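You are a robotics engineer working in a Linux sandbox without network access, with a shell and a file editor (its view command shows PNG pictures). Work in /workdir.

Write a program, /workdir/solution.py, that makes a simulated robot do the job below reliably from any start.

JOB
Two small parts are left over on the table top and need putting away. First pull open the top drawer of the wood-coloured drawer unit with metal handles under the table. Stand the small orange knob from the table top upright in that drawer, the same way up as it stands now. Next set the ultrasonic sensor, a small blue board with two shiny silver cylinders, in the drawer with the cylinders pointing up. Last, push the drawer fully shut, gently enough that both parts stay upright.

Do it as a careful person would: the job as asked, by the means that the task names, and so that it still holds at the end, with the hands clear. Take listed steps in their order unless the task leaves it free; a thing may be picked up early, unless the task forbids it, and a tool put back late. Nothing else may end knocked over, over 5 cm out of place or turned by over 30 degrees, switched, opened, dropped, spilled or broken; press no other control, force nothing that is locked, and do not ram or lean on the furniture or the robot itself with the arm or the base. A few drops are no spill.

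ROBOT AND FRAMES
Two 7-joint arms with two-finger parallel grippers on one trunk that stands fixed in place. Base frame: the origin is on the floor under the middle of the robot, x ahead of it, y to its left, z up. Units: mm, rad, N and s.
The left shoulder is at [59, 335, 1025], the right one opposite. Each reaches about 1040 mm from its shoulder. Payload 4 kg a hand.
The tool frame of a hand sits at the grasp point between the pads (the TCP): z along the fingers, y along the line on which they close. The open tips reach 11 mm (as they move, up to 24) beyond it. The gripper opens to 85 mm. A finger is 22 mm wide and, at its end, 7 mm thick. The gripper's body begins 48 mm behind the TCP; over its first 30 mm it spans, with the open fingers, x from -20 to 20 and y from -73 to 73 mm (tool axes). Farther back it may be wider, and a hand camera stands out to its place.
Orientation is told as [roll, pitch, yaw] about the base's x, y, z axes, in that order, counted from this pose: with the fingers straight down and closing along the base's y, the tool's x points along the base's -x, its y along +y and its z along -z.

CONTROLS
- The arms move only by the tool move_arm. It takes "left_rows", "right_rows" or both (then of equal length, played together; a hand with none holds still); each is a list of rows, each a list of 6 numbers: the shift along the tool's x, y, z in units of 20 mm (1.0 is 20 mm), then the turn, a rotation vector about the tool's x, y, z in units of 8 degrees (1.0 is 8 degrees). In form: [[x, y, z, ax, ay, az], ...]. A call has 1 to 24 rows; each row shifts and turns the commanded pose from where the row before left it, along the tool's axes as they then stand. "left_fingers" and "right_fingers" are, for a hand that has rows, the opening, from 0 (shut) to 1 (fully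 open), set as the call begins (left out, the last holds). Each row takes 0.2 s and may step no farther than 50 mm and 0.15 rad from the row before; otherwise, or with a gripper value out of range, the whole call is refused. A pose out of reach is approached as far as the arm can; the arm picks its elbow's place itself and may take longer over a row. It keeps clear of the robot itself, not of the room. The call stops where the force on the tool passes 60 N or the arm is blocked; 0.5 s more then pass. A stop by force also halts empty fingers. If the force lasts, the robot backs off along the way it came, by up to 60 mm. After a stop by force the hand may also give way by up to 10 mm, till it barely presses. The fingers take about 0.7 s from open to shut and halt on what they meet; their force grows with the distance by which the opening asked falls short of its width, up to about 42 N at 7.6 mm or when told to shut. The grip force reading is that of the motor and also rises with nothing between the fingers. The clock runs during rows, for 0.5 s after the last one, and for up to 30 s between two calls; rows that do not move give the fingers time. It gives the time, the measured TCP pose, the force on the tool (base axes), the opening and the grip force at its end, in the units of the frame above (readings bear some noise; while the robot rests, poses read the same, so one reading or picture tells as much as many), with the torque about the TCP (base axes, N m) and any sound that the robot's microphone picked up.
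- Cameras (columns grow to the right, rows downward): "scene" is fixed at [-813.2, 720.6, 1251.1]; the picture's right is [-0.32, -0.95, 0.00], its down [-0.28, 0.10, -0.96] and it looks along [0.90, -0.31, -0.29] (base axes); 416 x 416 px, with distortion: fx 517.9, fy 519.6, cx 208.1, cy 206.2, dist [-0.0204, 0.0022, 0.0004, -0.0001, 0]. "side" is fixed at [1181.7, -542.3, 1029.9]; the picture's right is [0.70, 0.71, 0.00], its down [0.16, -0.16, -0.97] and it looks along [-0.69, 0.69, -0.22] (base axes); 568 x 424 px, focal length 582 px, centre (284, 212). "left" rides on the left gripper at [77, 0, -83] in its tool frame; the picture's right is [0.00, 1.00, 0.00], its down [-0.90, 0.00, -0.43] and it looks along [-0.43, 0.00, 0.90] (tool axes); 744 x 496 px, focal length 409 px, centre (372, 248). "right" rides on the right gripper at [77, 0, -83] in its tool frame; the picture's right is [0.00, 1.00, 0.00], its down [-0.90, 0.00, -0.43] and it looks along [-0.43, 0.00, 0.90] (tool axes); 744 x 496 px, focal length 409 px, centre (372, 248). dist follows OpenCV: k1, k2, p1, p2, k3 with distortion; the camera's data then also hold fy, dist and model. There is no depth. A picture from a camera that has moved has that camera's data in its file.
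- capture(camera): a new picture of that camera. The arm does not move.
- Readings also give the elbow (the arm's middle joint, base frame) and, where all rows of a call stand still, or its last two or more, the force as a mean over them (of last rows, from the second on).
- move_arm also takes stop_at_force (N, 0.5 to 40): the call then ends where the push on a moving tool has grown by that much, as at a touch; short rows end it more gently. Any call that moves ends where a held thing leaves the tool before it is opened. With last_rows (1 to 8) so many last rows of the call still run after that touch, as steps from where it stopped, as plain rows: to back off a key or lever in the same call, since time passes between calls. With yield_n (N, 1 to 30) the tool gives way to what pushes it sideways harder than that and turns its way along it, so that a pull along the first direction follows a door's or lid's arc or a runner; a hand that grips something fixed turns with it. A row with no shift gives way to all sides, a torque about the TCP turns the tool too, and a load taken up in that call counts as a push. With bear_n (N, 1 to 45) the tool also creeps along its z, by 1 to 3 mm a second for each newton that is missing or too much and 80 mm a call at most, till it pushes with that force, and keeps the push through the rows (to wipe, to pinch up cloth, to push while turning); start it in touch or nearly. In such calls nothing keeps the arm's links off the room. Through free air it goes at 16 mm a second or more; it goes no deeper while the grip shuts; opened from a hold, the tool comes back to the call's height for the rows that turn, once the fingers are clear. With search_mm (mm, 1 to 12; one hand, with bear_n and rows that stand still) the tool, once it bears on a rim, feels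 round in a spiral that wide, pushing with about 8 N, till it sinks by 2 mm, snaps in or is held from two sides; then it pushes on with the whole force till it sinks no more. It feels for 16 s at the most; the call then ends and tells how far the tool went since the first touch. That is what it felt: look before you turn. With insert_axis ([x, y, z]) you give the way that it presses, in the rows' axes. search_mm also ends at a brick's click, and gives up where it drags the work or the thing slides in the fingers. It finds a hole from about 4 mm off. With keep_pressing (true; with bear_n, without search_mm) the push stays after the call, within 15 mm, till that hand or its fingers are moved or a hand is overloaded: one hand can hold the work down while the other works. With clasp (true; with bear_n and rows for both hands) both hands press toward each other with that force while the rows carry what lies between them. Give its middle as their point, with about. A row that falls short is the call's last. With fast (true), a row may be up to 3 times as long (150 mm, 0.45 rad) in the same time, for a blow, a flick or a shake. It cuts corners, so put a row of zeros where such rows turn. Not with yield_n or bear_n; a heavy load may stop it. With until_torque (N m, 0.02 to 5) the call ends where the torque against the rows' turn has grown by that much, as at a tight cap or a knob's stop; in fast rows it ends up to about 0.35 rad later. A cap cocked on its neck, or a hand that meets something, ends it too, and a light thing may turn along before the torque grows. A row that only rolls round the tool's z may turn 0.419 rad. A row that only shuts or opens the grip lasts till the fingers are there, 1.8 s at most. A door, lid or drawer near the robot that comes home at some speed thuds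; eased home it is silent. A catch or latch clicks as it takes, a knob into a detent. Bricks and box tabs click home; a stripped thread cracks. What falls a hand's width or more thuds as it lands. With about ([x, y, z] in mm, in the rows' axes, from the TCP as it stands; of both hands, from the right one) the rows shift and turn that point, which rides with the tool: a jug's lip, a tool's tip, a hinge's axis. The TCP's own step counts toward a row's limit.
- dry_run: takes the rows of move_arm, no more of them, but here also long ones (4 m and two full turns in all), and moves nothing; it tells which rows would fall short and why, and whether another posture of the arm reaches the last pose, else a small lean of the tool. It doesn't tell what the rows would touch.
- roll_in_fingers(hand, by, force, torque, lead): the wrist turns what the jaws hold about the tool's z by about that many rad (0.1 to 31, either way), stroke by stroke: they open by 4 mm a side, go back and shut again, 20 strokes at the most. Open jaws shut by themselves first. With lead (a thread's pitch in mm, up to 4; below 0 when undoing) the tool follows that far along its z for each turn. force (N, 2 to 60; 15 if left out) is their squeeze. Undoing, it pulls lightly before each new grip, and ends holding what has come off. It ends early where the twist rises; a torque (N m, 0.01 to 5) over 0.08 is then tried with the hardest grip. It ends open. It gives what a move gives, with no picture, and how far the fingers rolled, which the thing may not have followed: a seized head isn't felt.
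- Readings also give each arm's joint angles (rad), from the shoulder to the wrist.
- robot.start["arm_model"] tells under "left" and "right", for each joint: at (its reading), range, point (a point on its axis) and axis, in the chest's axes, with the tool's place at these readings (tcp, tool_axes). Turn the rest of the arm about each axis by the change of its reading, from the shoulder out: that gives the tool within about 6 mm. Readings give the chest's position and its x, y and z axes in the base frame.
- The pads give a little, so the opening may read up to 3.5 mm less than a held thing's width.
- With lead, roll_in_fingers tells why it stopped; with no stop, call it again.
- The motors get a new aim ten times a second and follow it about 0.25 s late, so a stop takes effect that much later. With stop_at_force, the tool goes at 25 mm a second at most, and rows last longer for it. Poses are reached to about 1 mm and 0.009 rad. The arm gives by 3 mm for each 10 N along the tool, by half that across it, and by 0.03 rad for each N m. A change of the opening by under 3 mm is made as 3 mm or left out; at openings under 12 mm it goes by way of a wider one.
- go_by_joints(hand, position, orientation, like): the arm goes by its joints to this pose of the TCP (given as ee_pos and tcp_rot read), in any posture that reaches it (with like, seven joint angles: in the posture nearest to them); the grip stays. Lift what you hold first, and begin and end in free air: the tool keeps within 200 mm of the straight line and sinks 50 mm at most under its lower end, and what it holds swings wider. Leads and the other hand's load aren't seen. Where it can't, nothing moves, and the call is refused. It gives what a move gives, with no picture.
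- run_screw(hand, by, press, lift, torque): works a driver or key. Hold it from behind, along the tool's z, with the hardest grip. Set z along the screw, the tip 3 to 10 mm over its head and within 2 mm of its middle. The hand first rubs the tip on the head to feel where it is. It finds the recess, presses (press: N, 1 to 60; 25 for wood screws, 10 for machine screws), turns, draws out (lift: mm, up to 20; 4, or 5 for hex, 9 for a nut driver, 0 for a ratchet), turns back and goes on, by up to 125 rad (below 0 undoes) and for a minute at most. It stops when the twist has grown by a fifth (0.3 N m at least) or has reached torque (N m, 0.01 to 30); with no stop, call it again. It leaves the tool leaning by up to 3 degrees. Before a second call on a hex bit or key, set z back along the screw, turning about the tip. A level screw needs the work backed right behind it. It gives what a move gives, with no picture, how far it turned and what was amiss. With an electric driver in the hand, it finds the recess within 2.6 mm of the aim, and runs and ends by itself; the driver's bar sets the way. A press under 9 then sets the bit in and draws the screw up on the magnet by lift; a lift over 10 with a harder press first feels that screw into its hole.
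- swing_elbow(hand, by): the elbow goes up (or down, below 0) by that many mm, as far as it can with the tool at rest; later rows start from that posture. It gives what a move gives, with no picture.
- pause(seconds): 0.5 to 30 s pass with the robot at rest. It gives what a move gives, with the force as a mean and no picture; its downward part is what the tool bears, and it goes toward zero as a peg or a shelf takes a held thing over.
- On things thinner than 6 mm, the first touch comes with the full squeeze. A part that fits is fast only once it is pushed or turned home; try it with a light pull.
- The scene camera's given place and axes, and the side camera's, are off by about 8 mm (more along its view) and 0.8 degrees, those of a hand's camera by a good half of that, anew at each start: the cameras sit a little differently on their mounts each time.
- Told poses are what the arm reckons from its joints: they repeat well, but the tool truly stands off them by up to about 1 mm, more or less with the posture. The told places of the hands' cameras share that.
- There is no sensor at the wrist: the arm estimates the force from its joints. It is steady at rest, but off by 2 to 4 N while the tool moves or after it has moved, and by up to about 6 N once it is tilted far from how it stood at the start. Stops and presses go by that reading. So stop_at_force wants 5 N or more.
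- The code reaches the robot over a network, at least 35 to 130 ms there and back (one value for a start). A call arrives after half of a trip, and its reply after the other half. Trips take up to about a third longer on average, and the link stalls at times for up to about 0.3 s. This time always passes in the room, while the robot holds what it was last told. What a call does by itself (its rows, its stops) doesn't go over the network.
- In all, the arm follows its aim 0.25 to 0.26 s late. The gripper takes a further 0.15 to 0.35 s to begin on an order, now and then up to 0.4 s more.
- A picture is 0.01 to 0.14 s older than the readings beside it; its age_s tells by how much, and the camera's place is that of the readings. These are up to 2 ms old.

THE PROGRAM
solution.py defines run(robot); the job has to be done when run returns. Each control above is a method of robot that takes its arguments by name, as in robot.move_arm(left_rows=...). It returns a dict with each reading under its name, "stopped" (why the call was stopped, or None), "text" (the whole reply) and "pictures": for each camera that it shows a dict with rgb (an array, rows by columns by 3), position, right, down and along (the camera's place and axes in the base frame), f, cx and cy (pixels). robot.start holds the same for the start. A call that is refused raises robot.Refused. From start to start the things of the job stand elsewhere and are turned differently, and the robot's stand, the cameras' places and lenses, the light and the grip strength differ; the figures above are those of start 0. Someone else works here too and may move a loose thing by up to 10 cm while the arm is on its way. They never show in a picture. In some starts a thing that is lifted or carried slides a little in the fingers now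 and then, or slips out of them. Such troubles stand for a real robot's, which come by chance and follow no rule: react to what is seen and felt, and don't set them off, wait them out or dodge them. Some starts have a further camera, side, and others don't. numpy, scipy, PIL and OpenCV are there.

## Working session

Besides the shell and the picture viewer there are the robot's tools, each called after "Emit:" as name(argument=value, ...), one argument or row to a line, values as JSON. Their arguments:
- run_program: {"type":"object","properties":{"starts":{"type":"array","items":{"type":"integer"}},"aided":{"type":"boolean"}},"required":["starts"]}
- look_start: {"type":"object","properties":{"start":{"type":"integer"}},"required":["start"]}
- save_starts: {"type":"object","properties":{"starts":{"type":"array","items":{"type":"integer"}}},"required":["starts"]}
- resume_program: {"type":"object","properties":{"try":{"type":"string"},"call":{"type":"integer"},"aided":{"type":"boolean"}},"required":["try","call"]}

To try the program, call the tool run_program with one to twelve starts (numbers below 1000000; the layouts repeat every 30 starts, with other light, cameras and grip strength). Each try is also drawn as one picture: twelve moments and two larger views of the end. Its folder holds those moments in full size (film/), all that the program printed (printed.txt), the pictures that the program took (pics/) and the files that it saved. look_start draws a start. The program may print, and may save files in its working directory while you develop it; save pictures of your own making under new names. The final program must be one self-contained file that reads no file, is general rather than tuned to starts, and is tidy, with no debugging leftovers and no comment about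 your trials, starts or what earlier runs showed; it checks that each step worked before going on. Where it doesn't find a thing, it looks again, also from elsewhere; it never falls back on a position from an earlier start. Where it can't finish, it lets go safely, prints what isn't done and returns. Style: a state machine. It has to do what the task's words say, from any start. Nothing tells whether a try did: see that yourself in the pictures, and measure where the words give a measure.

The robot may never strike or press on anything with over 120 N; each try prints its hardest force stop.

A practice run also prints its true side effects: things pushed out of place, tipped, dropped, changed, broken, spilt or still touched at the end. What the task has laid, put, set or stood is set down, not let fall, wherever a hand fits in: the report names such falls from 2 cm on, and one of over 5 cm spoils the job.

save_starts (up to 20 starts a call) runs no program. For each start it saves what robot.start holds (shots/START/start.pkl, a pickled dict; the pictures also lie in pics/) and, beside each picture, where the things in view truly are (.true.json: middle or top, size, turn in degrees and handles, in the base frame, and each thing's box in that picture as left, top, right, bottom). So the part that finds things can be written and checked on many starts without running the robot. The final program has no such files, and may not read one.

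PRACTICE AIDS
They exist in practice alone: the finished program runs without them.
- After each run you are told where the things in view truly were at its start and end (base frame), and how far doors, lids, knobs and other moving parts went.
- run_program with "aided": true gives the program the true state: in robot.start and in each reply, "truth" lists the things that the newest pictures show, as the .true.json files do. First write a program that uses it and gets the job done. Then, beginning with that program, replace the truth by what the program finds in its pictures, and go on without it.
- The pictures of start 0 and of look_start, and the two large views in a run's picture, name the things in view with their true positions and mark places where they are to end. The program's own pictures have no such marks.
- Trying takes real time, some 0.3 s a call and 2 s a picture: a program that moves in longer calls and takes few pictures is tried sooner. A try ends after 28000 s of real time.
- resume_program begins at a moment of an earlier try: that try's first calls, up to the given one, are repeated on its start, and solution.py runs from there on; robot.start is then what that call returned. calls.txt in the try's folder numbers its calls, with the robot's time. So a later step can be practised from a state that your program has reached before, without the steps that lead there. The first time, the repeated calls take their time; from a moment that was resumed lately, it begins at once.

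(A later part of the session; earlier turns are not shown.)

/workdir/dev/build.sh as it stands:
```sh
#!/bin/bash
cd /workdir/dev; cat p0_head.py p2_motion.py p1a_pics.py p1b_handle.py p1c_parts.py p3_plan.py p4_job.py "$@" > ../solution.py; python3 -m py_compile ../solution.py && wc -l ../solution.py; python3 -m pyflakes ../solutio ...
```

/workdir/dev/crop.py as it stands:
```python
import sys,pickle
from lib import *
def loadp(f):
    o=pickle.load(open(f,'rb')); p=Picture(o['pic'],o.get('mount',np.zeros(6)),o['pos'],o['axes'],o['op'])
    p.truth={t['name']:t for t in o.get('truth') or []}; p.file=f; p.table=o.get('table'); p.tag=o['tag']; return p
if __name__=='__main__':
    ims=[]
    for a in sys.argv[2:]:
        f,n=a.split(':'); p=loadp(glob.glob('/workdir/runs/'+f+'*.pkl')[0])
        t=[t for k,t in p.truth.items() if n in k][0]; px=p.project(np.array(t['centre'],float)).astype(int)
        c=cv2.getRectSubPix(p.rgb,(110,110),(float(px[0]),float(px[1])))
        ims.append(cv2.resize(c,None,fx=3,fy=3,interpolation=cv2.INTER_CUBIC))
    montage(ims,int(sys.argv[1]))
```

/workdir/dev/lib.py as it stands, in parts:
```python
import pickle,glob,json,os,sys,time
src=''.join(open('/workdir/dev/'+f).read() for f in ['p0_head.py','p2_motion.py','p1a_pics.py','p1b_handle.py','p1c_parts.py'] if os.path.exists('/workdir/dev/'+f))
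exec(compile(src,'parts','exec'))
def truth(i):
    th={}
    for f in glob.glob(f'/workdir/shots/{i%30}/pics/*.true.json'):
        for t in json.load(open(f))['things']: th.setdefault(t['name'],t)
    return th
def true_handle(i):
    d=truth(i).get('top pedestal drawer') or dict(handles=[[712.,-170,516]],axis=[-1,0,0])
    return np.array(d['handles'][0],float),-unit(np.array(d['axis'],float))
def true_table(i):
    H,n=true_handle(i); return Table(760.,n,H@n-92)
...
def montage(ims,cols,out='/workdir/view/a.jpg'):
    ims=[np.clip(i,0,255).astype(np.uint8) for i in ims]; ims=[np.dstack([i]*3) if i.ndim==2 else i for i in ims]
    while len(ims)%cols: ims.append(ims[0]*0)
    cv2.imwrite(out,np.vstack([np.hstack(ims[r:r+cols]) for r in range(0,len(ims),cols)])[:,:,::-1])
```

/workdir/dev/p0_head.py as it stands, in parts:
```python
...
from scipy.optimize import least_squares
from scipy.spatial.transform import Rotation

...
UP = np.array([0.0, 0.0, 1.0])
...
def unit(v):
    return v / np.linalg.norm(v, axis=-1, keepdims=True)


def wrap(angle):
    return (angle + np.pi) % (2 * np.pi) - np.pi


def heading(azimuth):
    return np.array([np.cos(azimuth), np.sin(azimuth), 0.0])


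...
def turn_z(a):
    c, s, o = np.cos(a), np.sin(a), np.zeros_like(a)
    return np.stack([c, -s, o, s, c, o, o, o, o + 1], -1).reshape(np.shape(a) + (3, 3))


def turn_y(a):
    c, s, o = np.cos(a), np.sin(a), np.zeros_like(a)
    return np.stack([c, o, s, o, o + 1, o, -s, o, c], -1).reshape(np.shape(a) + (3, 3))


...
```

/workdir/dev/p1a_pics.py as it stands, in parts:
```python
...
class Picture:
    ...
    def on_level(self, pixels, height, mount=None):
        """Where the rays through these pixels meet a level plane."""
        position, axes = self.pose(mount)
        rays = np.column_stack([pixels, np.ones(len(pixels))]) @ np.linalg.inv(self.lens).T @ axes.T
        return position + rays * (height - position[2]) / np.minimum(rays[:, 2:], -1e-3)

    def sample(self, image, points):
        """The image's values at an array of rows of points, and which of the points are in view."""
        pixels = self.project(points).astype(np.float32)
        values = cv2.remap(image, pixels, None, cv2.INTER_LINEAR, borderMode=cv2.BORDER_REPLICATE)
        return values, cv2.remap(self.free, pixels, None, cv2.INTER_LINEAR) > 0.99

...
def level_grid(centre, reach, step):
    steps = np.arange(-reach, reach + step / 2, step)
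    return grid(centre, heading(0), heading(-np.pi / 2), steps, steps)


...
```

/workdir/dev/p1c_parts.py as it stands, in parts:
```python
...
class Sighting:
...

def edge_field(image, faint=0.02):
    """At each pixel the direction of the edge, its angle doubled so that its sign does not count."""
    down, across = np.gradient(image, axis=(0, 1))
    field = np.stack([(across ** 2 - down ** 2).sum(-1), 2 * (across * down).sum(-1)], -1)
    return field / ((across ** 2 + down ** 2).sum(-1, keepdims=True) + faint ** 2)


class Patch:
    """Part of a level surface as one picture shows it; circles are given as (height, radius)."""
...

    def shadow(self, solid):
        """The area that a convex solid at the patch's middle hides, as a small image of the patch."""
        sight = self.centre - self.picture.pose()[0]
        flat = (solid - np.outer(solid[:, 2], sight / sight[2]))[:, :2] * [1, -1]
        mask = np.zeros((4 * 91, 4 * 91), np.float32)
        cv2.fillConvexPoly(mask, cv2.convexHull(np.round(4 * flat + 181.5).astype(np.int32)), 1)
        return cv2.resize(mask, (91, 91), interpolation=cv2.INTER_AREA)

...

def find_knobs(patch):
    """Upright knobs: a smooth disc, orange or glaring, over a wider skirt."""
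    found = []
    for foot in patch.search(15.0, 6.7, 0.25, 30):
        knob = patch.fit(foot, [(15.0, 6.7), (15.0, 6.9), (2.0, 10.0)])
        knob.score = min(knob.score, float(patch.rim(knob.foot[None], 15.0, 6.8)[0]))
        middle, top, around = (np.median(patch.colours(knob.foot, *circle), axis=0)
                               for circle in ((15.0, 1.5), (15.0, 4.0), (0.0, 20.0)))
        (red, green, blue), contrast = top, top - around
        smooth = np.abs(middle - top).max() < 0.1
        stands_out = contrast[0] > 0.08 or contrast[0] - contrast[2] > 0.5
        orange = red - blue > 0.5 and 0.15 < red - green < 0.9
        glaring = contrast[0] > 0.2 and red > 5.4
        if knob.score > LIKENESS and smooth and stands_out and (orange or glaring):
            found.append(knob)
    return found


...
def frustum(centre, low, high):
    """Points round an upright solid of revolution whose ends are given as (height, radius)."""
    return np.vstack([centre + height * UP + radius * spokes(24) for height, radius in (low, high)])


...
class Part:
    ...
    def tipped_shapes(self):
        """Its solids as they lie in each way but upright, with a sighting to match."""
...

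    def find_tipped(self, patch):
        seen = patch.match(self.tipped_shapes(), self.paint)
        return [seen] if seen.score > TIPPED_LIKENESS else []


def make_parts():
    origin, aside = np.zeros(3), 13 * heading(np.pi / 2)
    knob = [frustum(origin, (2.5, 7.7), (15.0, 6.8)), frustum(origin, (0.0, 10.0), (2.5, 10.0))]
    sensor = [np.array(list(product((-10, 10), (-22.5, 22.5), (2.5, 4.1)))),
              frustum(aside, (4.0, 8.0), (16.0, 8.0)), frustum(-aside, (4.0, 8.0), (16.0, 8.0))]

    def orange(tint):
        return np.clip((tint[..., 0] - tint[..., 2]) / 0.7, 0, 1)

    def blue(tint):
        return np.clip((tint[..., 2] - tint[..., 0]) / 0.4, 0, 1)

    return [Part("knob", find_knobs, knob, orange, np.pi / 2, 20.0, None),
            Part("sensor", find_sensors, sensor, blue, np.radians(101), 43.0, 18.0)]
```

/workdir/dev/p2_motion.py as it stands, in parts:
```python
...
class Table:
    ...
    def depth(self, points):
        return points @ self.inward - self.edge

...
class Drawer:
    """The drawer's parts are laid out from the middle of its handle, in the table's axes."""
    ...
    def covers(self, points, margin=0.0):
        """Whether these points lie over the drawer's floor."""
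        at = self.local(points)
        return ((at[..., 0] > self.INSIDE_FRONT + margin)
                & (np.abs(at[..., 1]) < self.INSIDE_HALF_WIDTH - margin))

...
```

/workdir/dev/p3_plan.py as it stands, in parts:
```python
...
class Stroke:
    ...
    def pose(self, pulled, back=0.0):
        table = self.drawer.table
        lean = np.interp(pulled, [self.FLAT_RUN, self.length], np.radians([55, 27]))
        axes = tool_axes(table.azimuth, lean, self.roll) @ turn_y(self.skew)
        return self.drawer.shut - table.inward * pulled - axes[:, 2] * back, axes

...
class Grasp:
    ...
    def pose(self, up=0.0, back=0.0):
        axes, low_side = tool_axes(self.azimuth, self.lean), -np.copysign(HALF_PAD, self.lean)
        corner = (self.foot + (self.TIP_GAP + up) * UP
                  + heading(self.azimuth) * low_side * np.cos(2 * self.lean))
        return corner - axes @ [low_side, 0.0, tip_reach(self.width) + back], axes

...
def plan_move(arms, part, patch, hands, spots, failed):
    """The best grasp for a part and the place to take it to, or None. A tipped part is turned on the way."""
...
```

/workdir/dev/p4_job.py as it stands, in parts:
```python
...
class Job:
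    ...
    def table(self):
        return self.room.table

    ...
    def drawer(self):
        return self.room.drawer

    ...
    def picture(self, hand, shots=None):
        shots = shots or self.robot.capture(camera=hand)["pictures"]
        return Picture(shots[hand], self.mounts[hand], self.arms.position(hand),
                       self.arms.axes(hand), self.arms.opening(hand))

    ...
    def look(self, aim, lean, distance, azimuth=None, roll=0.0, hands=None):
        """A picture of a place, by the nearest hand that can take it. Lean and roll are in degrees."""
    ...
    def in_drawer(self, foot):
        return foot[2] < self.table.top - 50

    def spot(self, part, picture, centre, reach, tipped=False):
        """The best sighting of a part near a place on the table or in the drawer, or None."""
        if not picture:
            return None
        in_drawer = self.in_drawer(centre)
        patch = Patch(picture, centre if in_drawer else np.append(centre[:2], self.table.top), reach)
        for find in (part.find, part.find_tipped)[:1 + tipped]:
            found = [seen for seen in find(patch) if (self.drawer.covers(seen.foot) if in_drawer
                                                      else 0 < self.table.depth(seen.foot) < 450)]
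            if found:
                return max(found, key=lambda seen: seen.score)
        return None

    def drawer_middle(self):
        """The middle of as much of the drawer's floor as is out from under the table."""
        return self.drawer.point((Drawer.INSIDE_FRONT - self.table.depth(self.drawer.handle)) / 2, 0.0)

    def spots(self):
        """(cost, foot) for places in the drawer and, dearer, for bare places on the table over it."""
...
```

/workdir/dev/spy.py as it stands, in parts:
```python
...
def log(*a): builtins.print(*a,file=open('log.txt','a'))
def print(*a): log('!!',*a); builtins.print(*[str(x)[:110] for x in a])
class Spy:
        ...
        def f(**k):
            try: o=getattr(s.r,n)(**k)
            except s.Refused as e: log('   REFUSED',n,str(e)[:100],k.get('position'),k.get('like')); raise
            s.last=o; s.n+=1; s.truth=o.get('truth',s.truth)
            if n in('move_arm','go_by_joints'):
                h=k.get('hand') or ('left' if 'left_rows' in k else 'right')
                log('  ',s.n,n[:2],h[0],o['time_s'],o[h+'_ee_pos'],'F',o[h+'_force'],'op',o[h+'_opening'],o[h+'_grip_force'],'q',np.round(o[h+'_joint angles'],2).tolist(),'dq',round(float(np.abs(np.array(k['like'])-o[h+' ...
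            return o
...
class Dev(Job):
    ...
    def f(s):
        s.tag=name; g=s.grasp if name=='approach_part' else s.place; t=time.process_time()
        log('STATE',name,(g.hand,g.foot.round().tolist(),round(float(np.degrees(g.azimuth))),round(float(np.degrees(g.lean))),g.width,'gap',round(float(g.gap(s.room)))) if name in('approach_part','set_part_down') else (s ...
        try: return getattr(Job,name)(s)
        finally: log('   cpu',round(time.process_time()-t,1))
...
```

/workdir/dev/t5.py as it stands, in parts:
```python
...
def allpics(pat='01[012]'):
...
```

View /workdir/view/a.jpg

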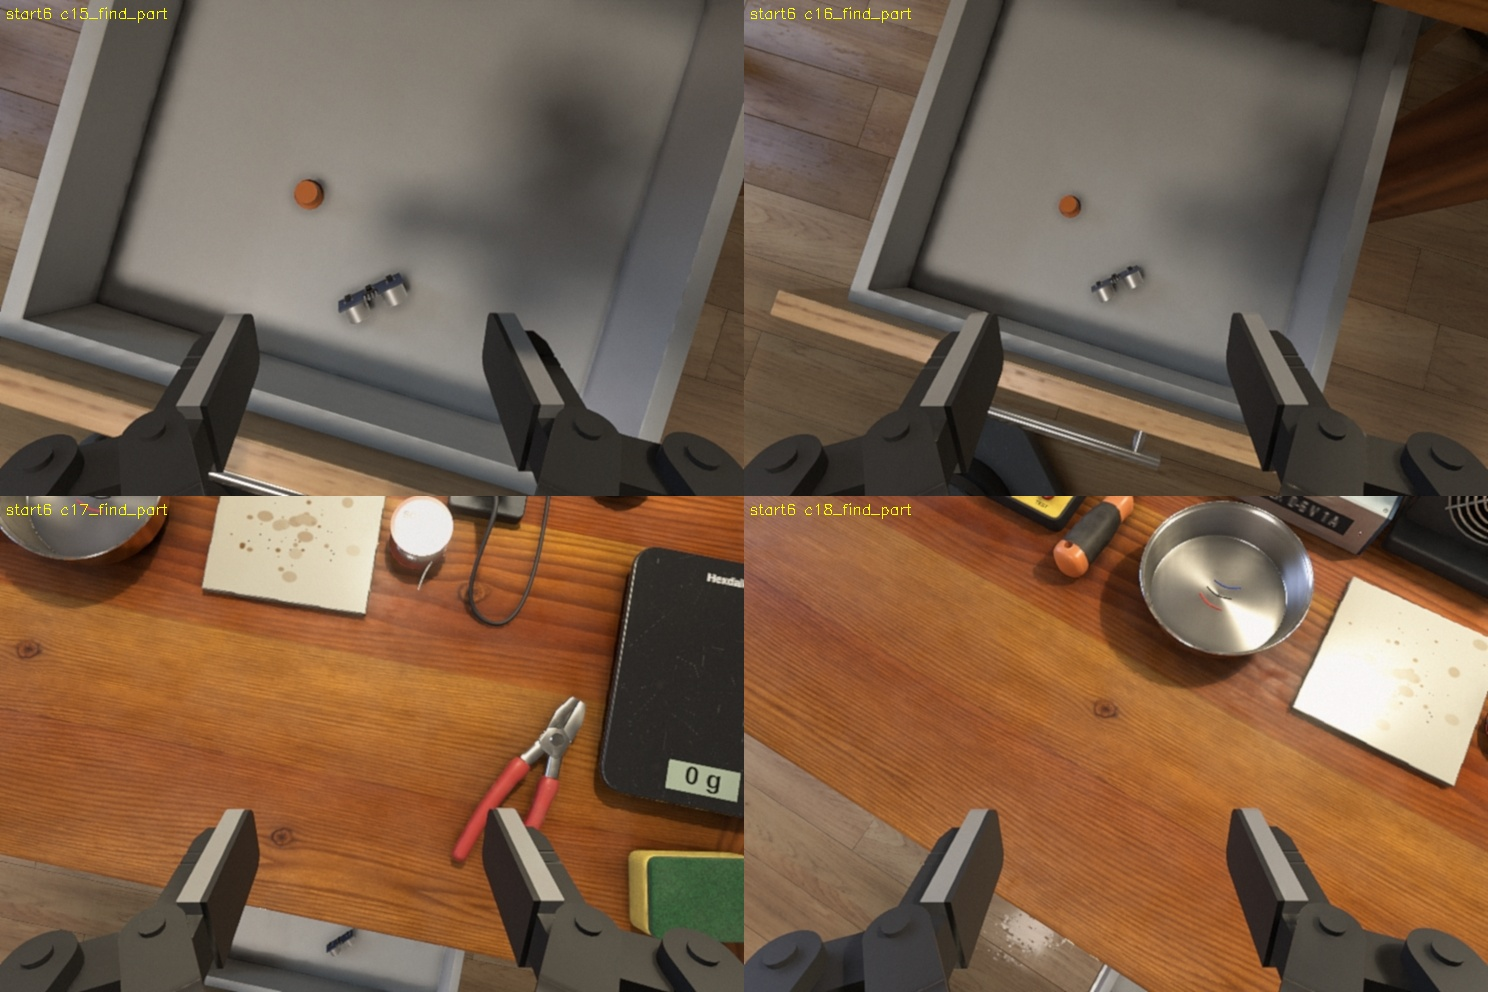

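```bash
cd /workdir/dev && cat > t7.py <<'E'
from t5 import *
from scipy.spatial import ConvexHull
def block(x,y,z): return np.array(list(product(x,y,z)),float)
def solids_of(name):
    o,a=np.zeros(3),13*heading(np.pi/2)
    if name=='knob': return [frustum(o,(3.5,7.9),(15.0,6.8)),frustum(o,(0.0,10.0),(3.5,10.0))]
    return [block((-10,10),(-22.5,22.5),(2.2,3.8)),frustum(a,(4.0,8.0),(16.0,8.0)),frustum(-a,(4.0,8.0),(16.0,8.0))]+[block((-3,3),(y-3.5,y+3.5),(0,2.2)) for y in(-14,0,14)]
def render(P,solids,npaint):
    sight=unit(P.centre-P.picture.pose()[0]); faces=[]
    for k,s in enumerate(solids):
        h=ConvexHull(s); flat=np.round(3*(s-np.outer(s[:,2],sight/sight[2]))[:,:2]*[1,-1]+3*35+1).astype(np.int32)
        for tri,eq in zip(h.simplices,h.equations):
            if eq[:3]@sight<0: faces.append((s.mean(0)@sight,k,flat[tri],eq[:3]))
    im=np.zeros((213,213,4),np.float32); pm=np.zeros((213,213),np.float32)
    for _,k,tri,n in sorted(faces,key=lambda f:-f[0]):
        cv2.fillConvexPoly(im,tri,[*(n*NW).tolist(),1.0+(k<npaint)]); 
    im=cv2.resize(im,(71,71),interpolation=cv2.INTER_AREA)
    return im
NW=1.0
def cases():
  for p,z,T in allpics():
    if p.tag.startswith(('cal','measure','near','approach')): continue
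    if '011_start10' in p.file and int(p.file.split('/c')[-1][:2])>26: continue
    aim=p.on_level(np.array([[372.,230]]),z)[0]
    for nm,name in zip(('knob','sensor'),('spare knob','ultrasonic sensor')):
        t=p.truth.get(name)
        if t and np.abs(np.array(t['centre'])-aim).max()<130 and t.get('tilt',0)>30: yield p,z,nm,t
if __name__=='__main__':
    ims=[]
    for p,z,nm,t in cases():
        if nm=='sensor' or len(ims)%3==0:
            c=np.append(t['centre'][:2],z); im=p.sample(p.rgb,level_grid(c,35,.5))[0]; im=cv2.resize(im,(213,213))
            lie=np.pi if t['tilt']>150 else np.radians(t['tilt']); S=[s@turn_y(lie).T for s in solids_of(nm)]; lo,hi=np.vstack(S).min(0),np.vstack(S).max(0)
            S=[(s-np.append((lo+hi)[:2]/2,lo[2]))@turn_z(np.radians(t['yaw'])).T for s in S]
            r=render(Patch(p,c,1),S,1); 
            if nm=='sensor': ims+=[im,cv2.resize((r[...,:3]*100+128)*(r[...,3:]>0),(213,213))]
    montage(ims[:24],6)
E
python3 t7.py
```

```text
(no output)
```

View /workdir/view/a.jpg

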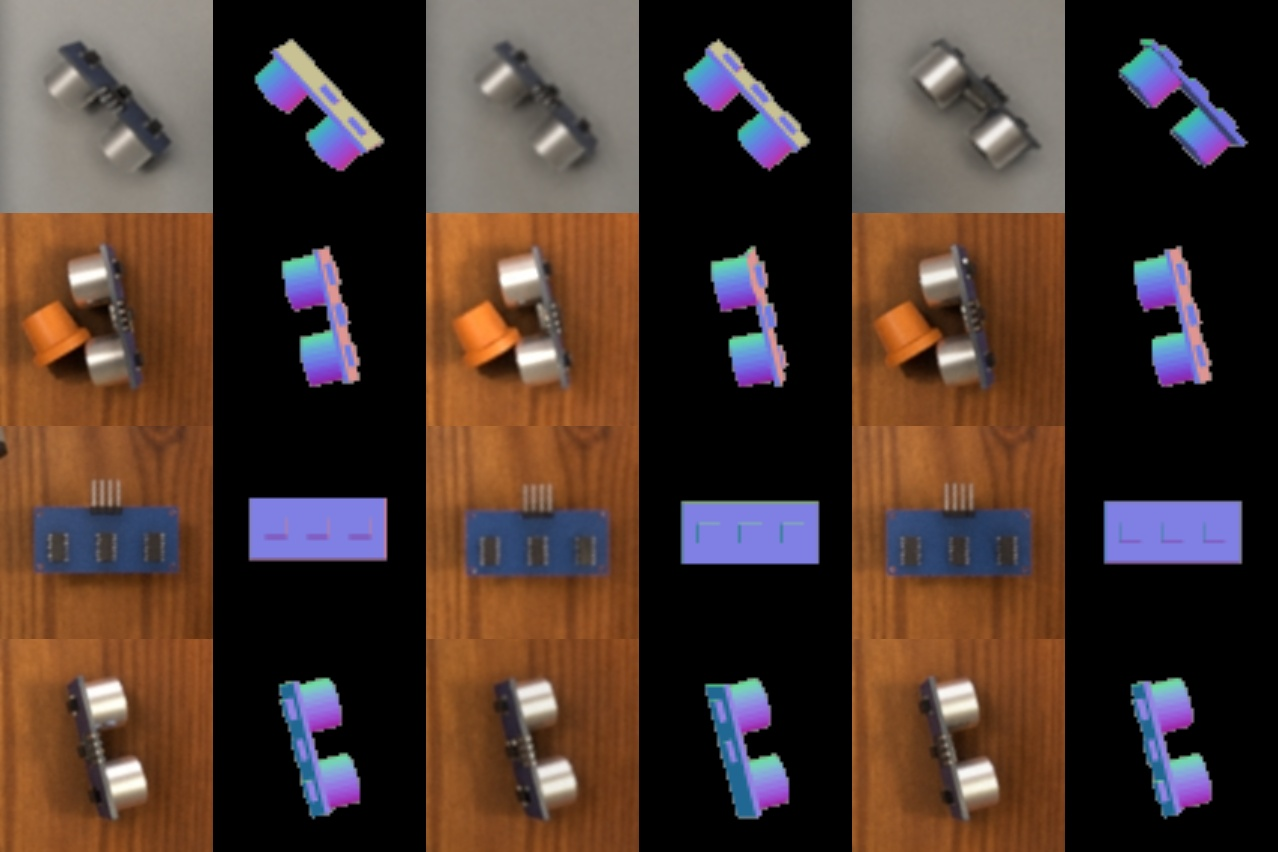

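```bash
cd /workdir/dev && python3 - <<'E'
s=open('p1c_parts.py').read()
a=s.index('    def shadow(self, solid)'); b=s.index('def find_knobs')
s=s[:a]+'''    def sketch(self, solids):
        """Convex solids at the patch's middle as the camera would see them, as a small image.

        Its channels are the direction of the surface, the area covered and that of the first solid.
        """
        sight = self.centre - self.picture.pose()[0]
        image = np.zeros((5, 213, 213), np.float32)
        for solid in sorted(solids, key=lambda solid: -solid.mean(0) @ sight):
            flat = (solid - np.outer(solid[:, 2], sight / sight[2]))[:, :2] * [1, -1]
            corners, hull = np.round(3 * flat + 106).astype(np.int32), ConvexHull(solid)
            for face, plane in zip(hull.simplices, hull.equations):
                if plane[:3] @ sight < 0:
                    for channel, value in zip(image, (*plane[:3], 1, solid is solids[0])):
                        cv2.fillConvexPoly(channel, corners[face], float(value))
        return image.reshape(5, 71, 3, 71, 3).mean((2, 4)).transpose(1, 2, 0)

    def match(self, shapes, paint, allowed):
        """Of some (solids, sighting) pairs, the one whose edges and paint fit best, and where."""
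        logs, seen = self.picture.sample(self.logs, self.feet)
        edges, painted = edge_field(logs, 0.03) * seen[..., None], paint(logs - self.bare) * seen
        best = Sighting(self.centre, 0.0)
        for solids, sighting in shapes:
            sketch = self.sketch(solids)
            outline = edge_field(cv2.GaussianBlur(sketch, (0, 0), 0.5), 0.2)
            whole, core = sketch[..., 3], sketch[..., 4]
            border = cv2.dilate(whole, np.ones((11, 11))) - whole
            shape = sum(cv2.filter2D(edges[..., k], -1, outline[..., k]) for k in range(2))
            colour = cv2.filter2D(painted, -1, core / core.sum() - border / border.sum())
            score = shape / np.linalg.norm(outline, axis=-1).sum() * np.sqrt(np.maximum(colour, 0)) * allowed
            if score.max() > best.score:
                best = replace(sighting, foot=self.feet.reshape(-1, 3)[score.argmax()].copy(),
                               score=float(score.max()))
        return best


'''+s[b:]
a=s.index('def make_parts')
s=s[:a]+'''def make_parts():
    origin, aside = np.zeros(3), 13 * heading(np.pi / 2)
    knob = [frustum(origin, (3.5, 7.9), (15.0, 6.8)), frustum(origin, (0.0, 10.0), (3.5, 10.0))]
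    sensor = [np.array(list(product((-10, 10), (-22.5, 22.5), (2.2, 3.8)))),
              frustum(aside, (4.0, 8.0), (16.0, 8.0)), frustum(-aside, (4.0, 8.0), (16.0, 8.0))]

    def orange(tint):
        warmer = tint[..., 0] - tint[..., 2]
        return np.clip(np.maximum(warmer / 0.7, (tint[..., 0] + warmer) / 0.35), 0, 1)

    def dark_blue(tint):
        return np.clip(-tint[..., 0] / 0.8, 0, 1) * (tint[..., 2] > tint[..., 0])

    return [Part("knob", find_knobs, knob, orange, np.pi / 2, 20.0, None),
            Part("sensor", find_sensors, sensor, dark_blue, np.radians(101), 43.0, 18.0)]
'''
s=s.replace('''    def find_tipped(self, patch):
        seen = patch.match(self.tipped_shapes(), self.paint)
''','''    def find_tipped(self, patch, allowed):
        seen = patch.match(self.tipped_shapes(), self.paint, allowed)
''').replace('def edge_field(image, faint=0.02)','def edge_field(image, faint)')
open('p1c_parts.py','w').write(s)
s=open('p0_head.py').read()
s=s.replace("from scipy.spatial.transform","from scipy.spatial import ConvexHull\nfrom scipy.spatial.transform")
open('p0_head.py','w').write(s)
E
cat > t6.py <<'E'
from t5 import *
import lib; lib.TIPPED_LIKENESS=-1; parts=make_parts(); out=[]; t0=time.time(); n=0
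for p,z,T in allpics(sys.argv[1] if len(sys.argv)>1 else '01[012]'):
    if p.tag.startswith(('cal','measure','near','approach')): continue
    if '011_start10' in p.file and int(p.file.split('/c')[-1][:2])>26: continue
    if '011_start15' in p.file and int(p.file.split('/c')[-1][:2])>15: continue
    aim=p.on_level(np.array([[372.,230]]),z)[0]; P=Patch(p,aim,130)
    i=int(p.file.split('start')[-1].split('/')[0]); H,nn=true_handle(i); D=Drawer(true_table(i),H,340.)
    for part,name in zip(parts,('spare knob','ultrasonic sensor')):
        t=p.truth.get(name); ok=D.covers(P.feet,6) if z<700 else T.depth(P.feet)>0
        k=part.find_tipped(P,ok)[0]; n+=1
        e=np.linalg.norm(k.foot[:2]-t['centre'][:2]) if t else 999
        near=t and np.abs(np.array(t['centre'])-aim).max()<120
        kind='tip' if near and t.get('tilt',0)>30 else 'up' if e<25 else 'false'; ex=''
        if kind=='tip':
            sh=list(part.tipped_shapes()); riv=P.match([s for s in sh if s[1].lie!=k.lie or (k.lie=='on its side' and abs(wrap(s[1].azimuth-k.azimuth))>0.8)],part.paint,ok)
            good=e<9 and (k.lie=='upside down')==(t['tilt']>150) and (part.name=='knob' or abs(wrap((k.azimuth-np.radians(t['yaw']))*(1+(t['tilt']>150))))<0.35)
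            ex=f"{k.score:.2f}/{riv.score:.2f}{k.lie[0]}{'' if good else '!'+p.file[14:-4]}"
        out.append((part.name,z,kind,round(k.score,2),ex,p.sample(p.rgb,level_grid(k.foot+8*UP,34.75,.5))[0]))
print((time.time()-t0)/n); ims=[]
for nm in('knob','sensor'):
    for z in(760,490):
        o=[x for x in out if x[:2]==(nm,z)]
        print(nm,z,'TIP',' '.join(sorted(x[4] for x in o if x[2]=='tip')))
        print('   up',np.percentile([x[3] for x in o if x[2]=='up'] or [0],[0,50,100]),'false',sorted([x[3] for x in o if x[2]=='false'])[::-1][:12])
        f=sorted([x for x in o if x[2]=='false'],key=lambda x:-x[3])[:8]; ims+=[x[-1] for x in f]+[np.zeros((140,140,3))]*(8-len(f))
montage(ims,8)
E
python3 t6.py
```

```text
0.8843722931096252
knob 760 TIP 0.12/0.10u!012_start22/c26_tipped 0.18/0.18o!012_start22/c15_find 0.18/0.18o!012_start22/c17_tipped 0.43/0.33o 0.45/0.30o 0.46/0.35o 0.47/0.31o 0.47/0.36o 0.48/0.35o 0.49/0.37o 0.51/0.30o 0.52/0.35o 0.53/0.37o 0.54/0.38o 0.57/0.35o 0.57/0.35o 0.57/0.38o 0.58/0.34o 0.58/0.35o 0.58/0.36o 0.61/0.36o 0.64/0.30u
   up [0.25 0.3  0.5 ] false [0.34, 0.33, 0.31, 0.29, 0.28, 0.21, 0.18, 0.16, 0.15, 0.13, 0.13, 0.12]
knob 490 TIP 0.24/0.22o!011_start10/c15_drop 0.26/0.26o!011_start10/c22_drop 0.28/0.27o!012_start19/c14_tipped 0.29/0.25o!012_start19/c12_find 0.38/0.30o 0.38/0.35o 0.44/0.34o 0.44/0.38o 0.50/0.34o 0.50/0.46o 0.50/0.47u!012_start19/c26_tipped 0.51/0.50u!012_start19/c10_tipped 0.51/0.51u!012_start19/c29_tipped 0.53/0.33o 0.53/0.51o 0.56/0.34o 0.56/0.43o 0.56/0.44o 0.57/0.34o 0.57/0.35o 0.57/0.36o 0.58/0.32o 0.60/0.31o 0.60/0.33o 0.63/0.31o 0.65/0.36u 0.71/0.38u 0.75/0.37u 0.76/0.38u
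   up [0.18 0.32 0.6 ] false [0.25, 0.2, 0.18, 0.17, 0.17, 0.16, 0.16, 0.14, 0.13, 0.13, 0.09, 0.06]
sensor 760 TIP 0.30/0.19o 0.30/0.22o 0.33/0.21o 0.33/0.22o 0.35/0.30o 0.36/0.20o 0.36/0.22o 0.36/0.26o 0.37/0.25o 0.60/0.27u 0.64/0.27u 0.69/0.21u
   up [0.23 0.4  0.46] false [0.38, 0.37, 0.35, 0.34, 0.34, 0.32, 0.32, 0.31, 0.3, 0.27, 0.26, 0.24]
sensor 490 TIP 0.24/0.21o 0.28/0.28o 0.30/0.27o
   up [0.26 0.34 0.41] false [0.37, 0.36, 0.35, 0.35, 0.35, 0.35, 0.34, 0.34, 0.32, 0.3, 0.3, 0.29]parts:729: RuntimeWarning: invalid value encountered in divide
```

View /workdir/view/a.jpg

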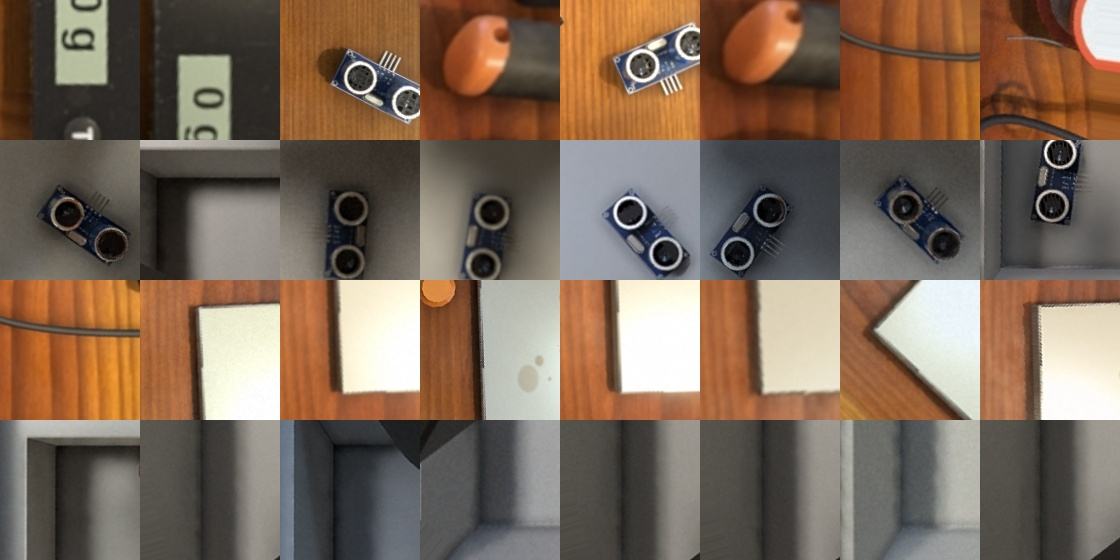

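```bash
cd /workdir/dev && python3 - <<'E'
from lib import *
print([(i,round(true_table(i).edge)) for i in range(30)])
s=open('p4_job.py').read()
a=s.index('    def spot(self'); b=s.index('    def drawer_middle')
s=s[:a]+'''    def may_hold(self, feet):
        """Which of these points are on the drawer's floor, or on the front part of the table."""
        depth = self.table.depth(feet)
        return np.where(feet[..., 2] < self.table.top - 50, self.drawer.covers(feet), (0 < depth) & (depth < 450))

    def spot(self, part, picture, centre, reach, tipped=False):
        """The best sighting of a part near a place on the table or in the drawer, or None."""
        if not picture:
            return None
        patch = Patch(picture, centre if self.in_drawer(centre) else np.append(centre[:2], self.table.top), reach)
        found = [seen for seen in part.find(patch) if self.may_hold(seen.foot)]
        if tipped and not found:
            found = part.find_tipped(patch, self.may_hold(patch.feet))
        return max(found, key=lambda seen: seen.score, default=None)

'''+s[b:]
open('p4_job.py','w').write(s)
E
cat > tip.py <<'E'
class Tip(Dev):
    """dev: rolls the sensor through its lies in the drawer, by the truth; saves views"""
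    steps=0
    def __init__(s,r):
        super().__init__(r); s.parts=s.parts[1:]
    def plan_part(s):
        part=s.part
        if s.steps>=SEQ: return s.finish
        s.steps+=1; s.visits.clear(); real=part.seen
        part.seen=replace(real,lie='upside down') if real.lie=='upright' else replace(real,azimuth=real.azimuth+np.pi) if real.lie=='on its side' and s.steps==2 else real
        sp=[(c+0.5*s.arms.random.random(),f) for c,f in s.spots() if s.in_drawer(f)]
        move=plan_move(s.arms,part,s.patch,s.hands,sp,s.failed_grasps)
        if not move: builtins.print('no move'); return s.finish
        s.grasp,s.place=move
        return s.approach_part
    def find_part(s):
        part=s.part; s.tag='find'
        if not part.handled: return Dev.find_part(s)
        s.look(part.seen.foot+[20,-40,0],25,280); t=[t for t in s.robot.truth if part.name in t['name']]
        if not t: return s.finish
        t=t[0]; c=np.append(t['centre'][:2],part.seen.foot[2]); s.tag='tipped'
        lie='upright' if t['tilt']<30 else 'on its side' if t['tilt']<150 else 'upside down'
        p=s.look(c,25,220); seen=s.spot(part,p,c,60,True)
        log('TRUE',part.name,t['centre'],t['tilt'],t['yaw'],'seen',seen and (seen.lie,round(seen.score,2),round(float(np.degrees(wrap(seen.azimuth)))),(seen.foot-c).round().tolist()[:2]))
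        part.seen=Sighting(seen.foot if seen and np.linalg.norm(seen.foot-c)<6 else c,1,np.radians(t['yaw']),lie); s.patch=Patch(p,c,1)
        return s.plan_part
SEQ=5
def run(robot):
    try: Tip(Spy(robot)).run()
    except Exception: log(traceback.format_exc()); raise
E
sed -i 's/^TIPPED_LIKENESS = .*/TIPPED_LIKENESS = 0.2/' p1c_parts.py; ./build.sh spy.py tip.py
```

```text
[(0, 670), (1, 620), (2, 670), (3, 670), (4, 620), (5, 570), (6, 670), (7, 520), (8, 620), (9, 670), (10, 720), (11, 670), (12, 720), (13, 720), (14, 670), (15, 620), (16, 720), (17, 720), (18, 620), (19, 670), (20, 670), (21, 670), (22, 620), (23, 670), (24, 670), (25, 670), (26, 670), (27, 670), (28, 720), (29, 720)]
1524 ../solution.py
```

Emit:
run_program(
  starts=[10,13,16,21],
  aided=true,
)

```text
start 10: the program ran to its end; ended at 432 s after 122 calls; force stops 0; side effects: none; picture: runs/013_start10/film.png
truly, at the start (base frame, mm): top pedestal drawer middle [1053.0, -120.0, 503.0], slid to 0.0 (shut 0.0, open 455.0); spare knob middle [871.0, 62.0, 767.0], turned -83.0 degrees; ultrasonic sensor middle [796.0, 114.0, 768.0], turned 100.0 degrees; sponge middle [810.0, -410.0, 776.0]; pliers middle [868.0, -268.0, 768.0], turned -20.0 degrees; kitchen scale tare button middle [904.0, -455.0, 779.0], slid to -0.0 (shut 0.0, open 2.0)
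truly, at the end (base frame, mm): top pedestal drawer middle [714.0, -120.0, 503.0], slid to 338.3 (shut 0.0, open 455.0); spare knob middle [871.0, 62.0, 767.0], turned -83.0 degrees; top pedestal drawer inside top [775.0, -120.0, 490.0], turned -90.0 degrees; ultrasonic sensor middle [665.0, -75.0, 498.0], turned -137.0 degrees
truly, parts that move: top pedestal drawer slides from 0 (shut) to 455 (open) mm: 0 at the start, 0 to 338.7 on the way, 338.3 at the end; kitchen scale tare button slides from 0 (shut) to 2 (open) mm: -0 at the start, -0 to -0 on the way, -0 at the end; test key slides from 0 (shut) to 3 (open) mm: -0 at the start, -0 to -0 on the way, -0 at the end; sprung contact slides from 0 (shut) to 3 (open) mm: 0 at the start, 0 to 0 on the way, 0 at the end; servo dial turns from -120 (shut) to 120 (open) degrees: -120 at the start, -120 to -120 on the way, -120 at the end; ribbon end turns from 0 (shut) to 75 (open) degrees: -0 at the start, -0 to -0 on the way, -0 at the end; speed dial turns from -120 (shut) to 120 (open) degrees: -120 at the start, -120 to -120 on the way, -120 at the end; solder wire turns from 0 (shut) to 70 (open) degrees: 0 at the start, 0 to 0 on the way, 0 at the end
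take_part: the fingers did not come down on the bare surface
Not done: putting the sensor away, shutting the drawer.

start 13: the program ran to its end; ended at 440 s after 133 calls; force stops 0; side effects: none; picture: runs/013_start13/film.png
truly, at the start (base frame, mm): top pedestal drawer middle [1053.0, -170.0, 503.0], slid to 0.0 (shut 0.0, open 455.0); spare knob middle [805.0, -206.0, 767.0], turned 54.0 degrees; ultrasonic sensor middle [860.0, -139.0, 768.0], turned 120.0 degrees; sponge middle [810.0, -460.0, 776.0]
truly, at the end (base frame, mm): top pedestal drawer middle [719.0, -170.0, 503.0], slid to 334.1 (shut 0.0, open 455.0); spare knob middle [805.0, -206.0, 767.0], turned 54.0 degrees; top pedestal drawer inside top [779.0, -170.0, 490.0], turned -90.0 degrees; ultrasonic sensor middle [653.0, -214.0, 498.0], turned 110.0 degrees
truly, parts that move: top pedestal drawer slides from 0 (shut) to 455 (open) mm: 0 at the start, 0 to 334.6 on the way, 334.1 at the end; test key slides from 0 (shut) to 3 (open) mm: -0 at the start, -0 to -0 on the way, -0 at the end; sprung contact slides from 0 (shut) to 3 (open) mm: 0 at the start, 0 to 0 on the way, 0 at the end; solder wire turns from 0 (shut) to 70 (open) degrees: 0 at the start, 0 to 0 on the way, 0 at the end; solder wire turns from 0 (shut) to 70 (open) degrees: 0 at the start, 0 to 0 on the way, 0 at the end; middle pedestal drawer slides from 0 (shut) to 455 (open) mm: 0 at the start, 0 to 0 on the way, 0 at the end; fume fan switch turns from 11 (shut) to -11 (open) degrees: 11 at the start, 11 to 11 on the way, 11 at the end; solder wire turns from 0 (shut) to 70 (open) degrees: 0 at the start, 0 to 0 on the way, 0 at the end
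Not done: putting the sensor away, shutting the drawer.

start 16: the program ran to its end; ended at 428 s after 124 calls; force stops 0; side effects: none; picture: runs/013_start16/film.png
truly, at the start (base frame, mm): top pedestal drawer middle [1053.0, -170.0, 503.0], slid to 0.0 (shut 0.0, open 455.0); spare knob middle [834.0, 127.0, 767.0], turned 162.0 degrees; ultrasonic sensor middle [886.0, -209.0, 768.0], turned 107.0 degrees; pliers middle [868.0, -317.0, 768.0], turned -20.0 degrees
truly, at the end (base frame, mm): top pedestal drawer middle [711.0, -170.0, 503.0], slid to 341.3 (shut 0.0, open 455.0); spare knob middle [834.0, 127.0, 767.0], turned 162.0 degrees; top pedestal drawer inside top [772.0, -170.0, 490.0], turned -90.0 degrees; ultrasonic sensor middle [637.0, -186.0, 498.0], turned 110.0 degrees
truly, parts that move: top pedestal drawer slides from 0 (shut) to 455 (open) mm: 0 at the start, 0 to 341.3 on the way, 341.3 at the end; test key slides from 0 (shut) to 3 (open) mm: -0 at the start, -0 to -0 on the way, -0 at the end; sprung contact slides from 0 (shut) to 3 (open) mm: 0 at the start, 0 to 0 on the way, 0 at the end; ribbon end turns from 0 (shut) to 75 (open) degrees: -0 at the start, -0 to -0 on the way, -0 at the end; ribbon end turns from 0 (shut) to 75 (open) degrees: -0 at the start, -0 to -0 on the way, -0 at the end; servo dial turns from -120 (shut) to 120 (open) degrees: -120 at the start, -120 to -120 on the way, -120 at the end; kitchen scale tare button slides from 0 (shut) to 2 (open) mm: -0 at the start, -0 to -0 on the way, -0 at the end; solder wire turns from 0 (shut) to 70 (open) degrees: 0 at the start, 0 to 0 on the way, 0 at the end
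take_part: the fingers closed to 0 mm, which is not the sensor
set_part_down: stopped in row 7 (right hand): the held thing left the tool; the commanded pose is now the meas
Not done: putting the sensor away, shutting the drawer.

start 21: the program ran to its end; ended at 490 s after 139 calls; force stops 0; side effects: none; picture: runs/013_start21/film.png
truly, at the start (base frame, mm): top pedestal drawer middle [1003.0, 30.0, 503.0], slid to 0.0 (shut 0.0, open 455.0); spare knob middle [811.0, 75.0, 767.0], turned 107.0 degrees; ultrasonic sensor middle [890.0, 12.0, 768.0], turned -66.0 degrees; sponge middle [760.0, -260.0, 776.0]
truly, at the end (base frame, mm): top pedestal drawer middle [665.0, 30.0, 503.0], slid to 338.0 (shut 0.0, open 455.0); spare knob middle [811.0, 75.0, 767.0], turned 107.0 degrees; top pedestal drawer inside top [725.0, 30.0, 490.0], turned -90.0 degrees; ultrasonic sensor middle [631.0, 78.0, 498.0], turned -123.0 degrees
truly, parts that move: top pedestal drawer slides from 0 (shut) to 455 (open) mm: 0 at the start, 0 to 339 on the way, 338 at the end; run key slides from 0 (shut) to 3 (open) mm: -0 at the start, -0 to -0 on the way, -0 at the end; speed dial turns from -120 (shut) to 120 (open) degrees: -120 at the start, -120 to -120 on the way, -120 at the end; kitchen scale tare button slides from 0 (shut) to 2 (open) mm: -0 at the start, -0 to -0 on the way, -0 at the end; solder wire turns from 0 (shut) to 70 (open) degrees: 0 at the start, 0 to 0 on the way, 0 at the end; middle pedestal drawer slides from 0 (shut) to 455 (open) mm: 0 at the start, 0 to 0 on the way, 0 at the end; fume fan switch turns from 11 (shut) to -11 (open) degrees: 11 at the start, 11 to 11 on the way, 11 at the end; fan rotor turns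 from 0 (shut) to 360 (open) degrees: 0 at the start, 0 to 0 on the way, 0 at the end
Not done: putting the sensor away, shutting the drawer.
```

```bash
cd /workdir && for s in 10 13 16 21; do echo == $s; grep -E "STATE (approach|set_part|recover)|TRUE|!!" runs/013_start$s/log.txt | cut -c1-150 | sed 's/STATE //'; done; cd dev; python3 crop.py 5 $(ls ../runs/013_start*/c*tipped.pkl | sed 's#../runs/##; s#_tipped.pkl#:sensor#'); python3 -c "
import cv2; i=cv2.imread('/workdir/view/a.jpg'); cv2.imwrite('/workdir/view/a.jpg',cv2.resize(i,None,fx=.7,fy=.7,interpolation=cv2.INTER_AREA))"
```

```text
== 10
approach_part ('left', [798.0, 109.0, 760.0], 100, -35, 43.0, 'gap', 31)
!! take_part: the fingers did not come down on the bare surface
recover 
approach_part ('left', [797.0, 110.0, 760.0], -80, 40, 43.0, 'gap', 31)
set_part_down ('left', [669.0, -171.0, 489.0], 121, -30, 43.0, 'gap', 31)
TRUE sensor [668.0, -170.0, 504.0] 101 121.0 seen ('on its side', 0.3, 120, [1.0, -1.0])
approach_part ('right', [669.0, -171.0, 489.0], 121, -35, 43.0, 'gap', 30)
set_part_down ('right', [699.0, -171.0, 489.0], 14, 35, 43.0, 'gap', 31)
TRUE sensor [695.0, -172.0, 498.0] 0 -166.0 seen ('upright', 0.65, -165, [4.0, 0.0])
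approach_part ('right', [699.0, -172.0, 489.0], 14, 35, 43.0, 'gap', 31)
set_part_down ('right', [669.0, -171.0, 489.0], 115, -35, 43.0, 'gap', 31)
TRUE sensor [668.0, -170.0, 504.0] 101 116.0 seen ('on its side', 0.26, 110, [0.0, 0.0])
approach_part ('right', [668.0, -170.0, 489.0], 116, -35, 43.0, 'gap', 31)
set_part_down ('right', [669.0, -71.0, 489.0], 43, 35, 43.0, 'gap', 31)
TRUE sensor [665.0, -75.0, 498.0] 0 -137.0 seen ('upright', 0.79, -137, [4.0, 2.0])
!! Not done: putting the sensor away, shutting the drawer.
== 13
approach_part ('left', [862.0, -142.0, 760.0], -59, 55, 43.0, 'gap', 19)
set_part_down ('left', [640.0, -144.0, 491.0], 121, -15, 43.0, 'gap', 28)
TRUE sensor [640.0, -145.0, 504.0] 101 120.0 seen ('on its side', 0.33, 120, [0.0, 0.0])
approach_part ('right', [640.0, -145.0, 491.0], 390, 15, 16.0, 'gap', 29)
set_part_down ('right', [640.0, -94.0, 491.0], 2, 15, 16.0, 'gap', 22)
TRUE sensor [640.0, -91.0, 504.0] 101 92.0 seen ('on its side', 0.31, 90, [0.0, 1.0])
approach_part ('left', [640.0, -90.0, 491.0], 92, -20, 43.0, 'gap', 6)
set_part_down ('left', [670.0, -219.0, 491.0], -62, 50, 43.0, 'gap', 29)
TRUE sensor [668.0, -215.0, 498.0] 0 118.0 seen ('upright', 0.82, -61, [1.0, -2.0])
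approach_part ('right', [669.0, -217.0, 491.0], 118, -30, 43.0, 'gap', 31)
set_part_down ('right', [685.0, -119.0, 491.0], 39, 40, 43.0, 'gap', 31)
TRUE sensor [686.0, -120.0, 504.0] 101 -141.0 seen ('on its side', 0.34, -140, [2.0, -2.0])
approach_part ('right', [688.0, -122.0, 491.0], 39, 40, 43.0, 'gap', 31)
set_part_down ('right', [655.0, -219.0, 491.0], 111, -30, 43.0, 'gap', 31)
TRUE sensor [653.0, -214.0, 498.0] 0 110.0 seen ('upright', 0.82, 110, [1.0, -3.0])
!! Not done: putting the sensor away, shutting the drawer.
== 16
approach_part ('right', [887.0, -214.0, 760.0], 17, 25, 18.0, 'gap', 31)
set_part_down ('right', [666.0, -121.0, 489.0], -21, 25, 18.0, 'gap', 31)
TRUE sensor [668.0, -117.0, 498.0] 0 70.0 seen ('upright', 0.8, -110, [-2.0, -4.0])
approach_part ('right', [666.0, -121.0, 489.0], 250, -30, 43.0, 'gap', 31)
set_part_down ('right', [681.0, -121.0, 489.0], 39, 40, 43.0, 'gap', 31)
TRUE sensor [702.0, -108.0, 498.0] 0 -131.0 seen ('upright', 0.64, -132, [2.0, 2.0])
approach_part ('right', [704.0, -106.0, 489.0], 49, 45, 43.0, 'gap', 31)
!! take_part: the fingers closed to 0 mm, which is not the sensor
recover 
TRUE sensor [727.0, -158.0, 498.0] 0 -123.0 seen ('upright', 0.68, -122, [2.0, 2.0])
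approach_part ('right', [729.0, -156.0, 489.0], 57, 50, 43.0, 'gap', 23)
set_part_down ('right', [666.0, -221.0, 489.0], 130, -20, 43.0, 'gap', 31)
TRUE sensor [665.0, -220.0, 504.0] 101 130.0 seen ('on its side', 0.29, 130, [-1.0, -1.0])
approach_part ('right', [664.0, -221.0, 489.0], 310, 40, 43.0, 'gap', 31)
set_part_down ('right', [651.0, -221.0, 489.0], 110, -30, 43.0, 'gap', 31)
!! set_part_down: stopped in row 7 (right hand): the held thing left the tool; the commanded pose is now the measured one
recover 
TRUE sensor [637.0, -186.0, 498.0] 0 110.0 seen ('upright', 0.82, 110, [1.0, -4.0])
!! Not done: putting the sensor away, shutting the drawer.
== 21
approach_part ('right', [889.0, 16.0, 761.0], 24, 35, 18.0, 'gap', 31)
set_part_down ('right', [633.0, 57.0, 490.0], -26, 35, 18.0, 'gap', 29)
TRUE sensor [629.0, 54.0, 498.0] 0 -116.0 seen ('upright', 0.82, 62, [2.0, 4.0])
approach_part ('left', [631.0, 58.0, 490.0], -116, -30, 43.0, 'gap', 29)
set_part_down ('left', [648.0, -18.0, 490.0], -31, 40, 43.0, 'gap', 31)
TRUE sensor [647.0, -18.0, 504.0] 101 149.0 seen ('on its side', 0.32, 150, [2.0, 0.0])
approach_part ('left', [649.0, -18.0, 490.0], 329, 35, 43.0, 'gap', 31)
set_part_down ('left', [603.0, 107.0, 490.0], -102, -35, 43.0, 'gap', 31)
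TRUE sensor [602.0, 101.0, 498.0] 0 -102.0 seen ('upright', 0.83, 79, [1.0, 4.0])
approach_part ('left', [603.0, 106.0, 490.0], -102, -35, 43.0, 'gap', 31)
set_part_down ('left', [633.0, -18.0, 490.0], -31, 35, 43.0, 'gap', 31)
TRUE sensor [633.0, -18.0, 504.0] 101 149.0 seen ('on its side', 0.28, 150, [1.0, 0.0])
approach_part ('left', [634.0, -18.0, 490.0], 329, 35, 43.0, 'gap', 31)
set_part_down ('left', [633.0, 82.0, 490.0], -123, -35, 43.0, 'gap', 31)
TRUE sensor [631.0, 78.0, 498.0] 0 -123.0 seen ('upright', 0.74, -125, [2.0, 4.0])
!! Not done: putting the sensor away, shutting the drawer.
```

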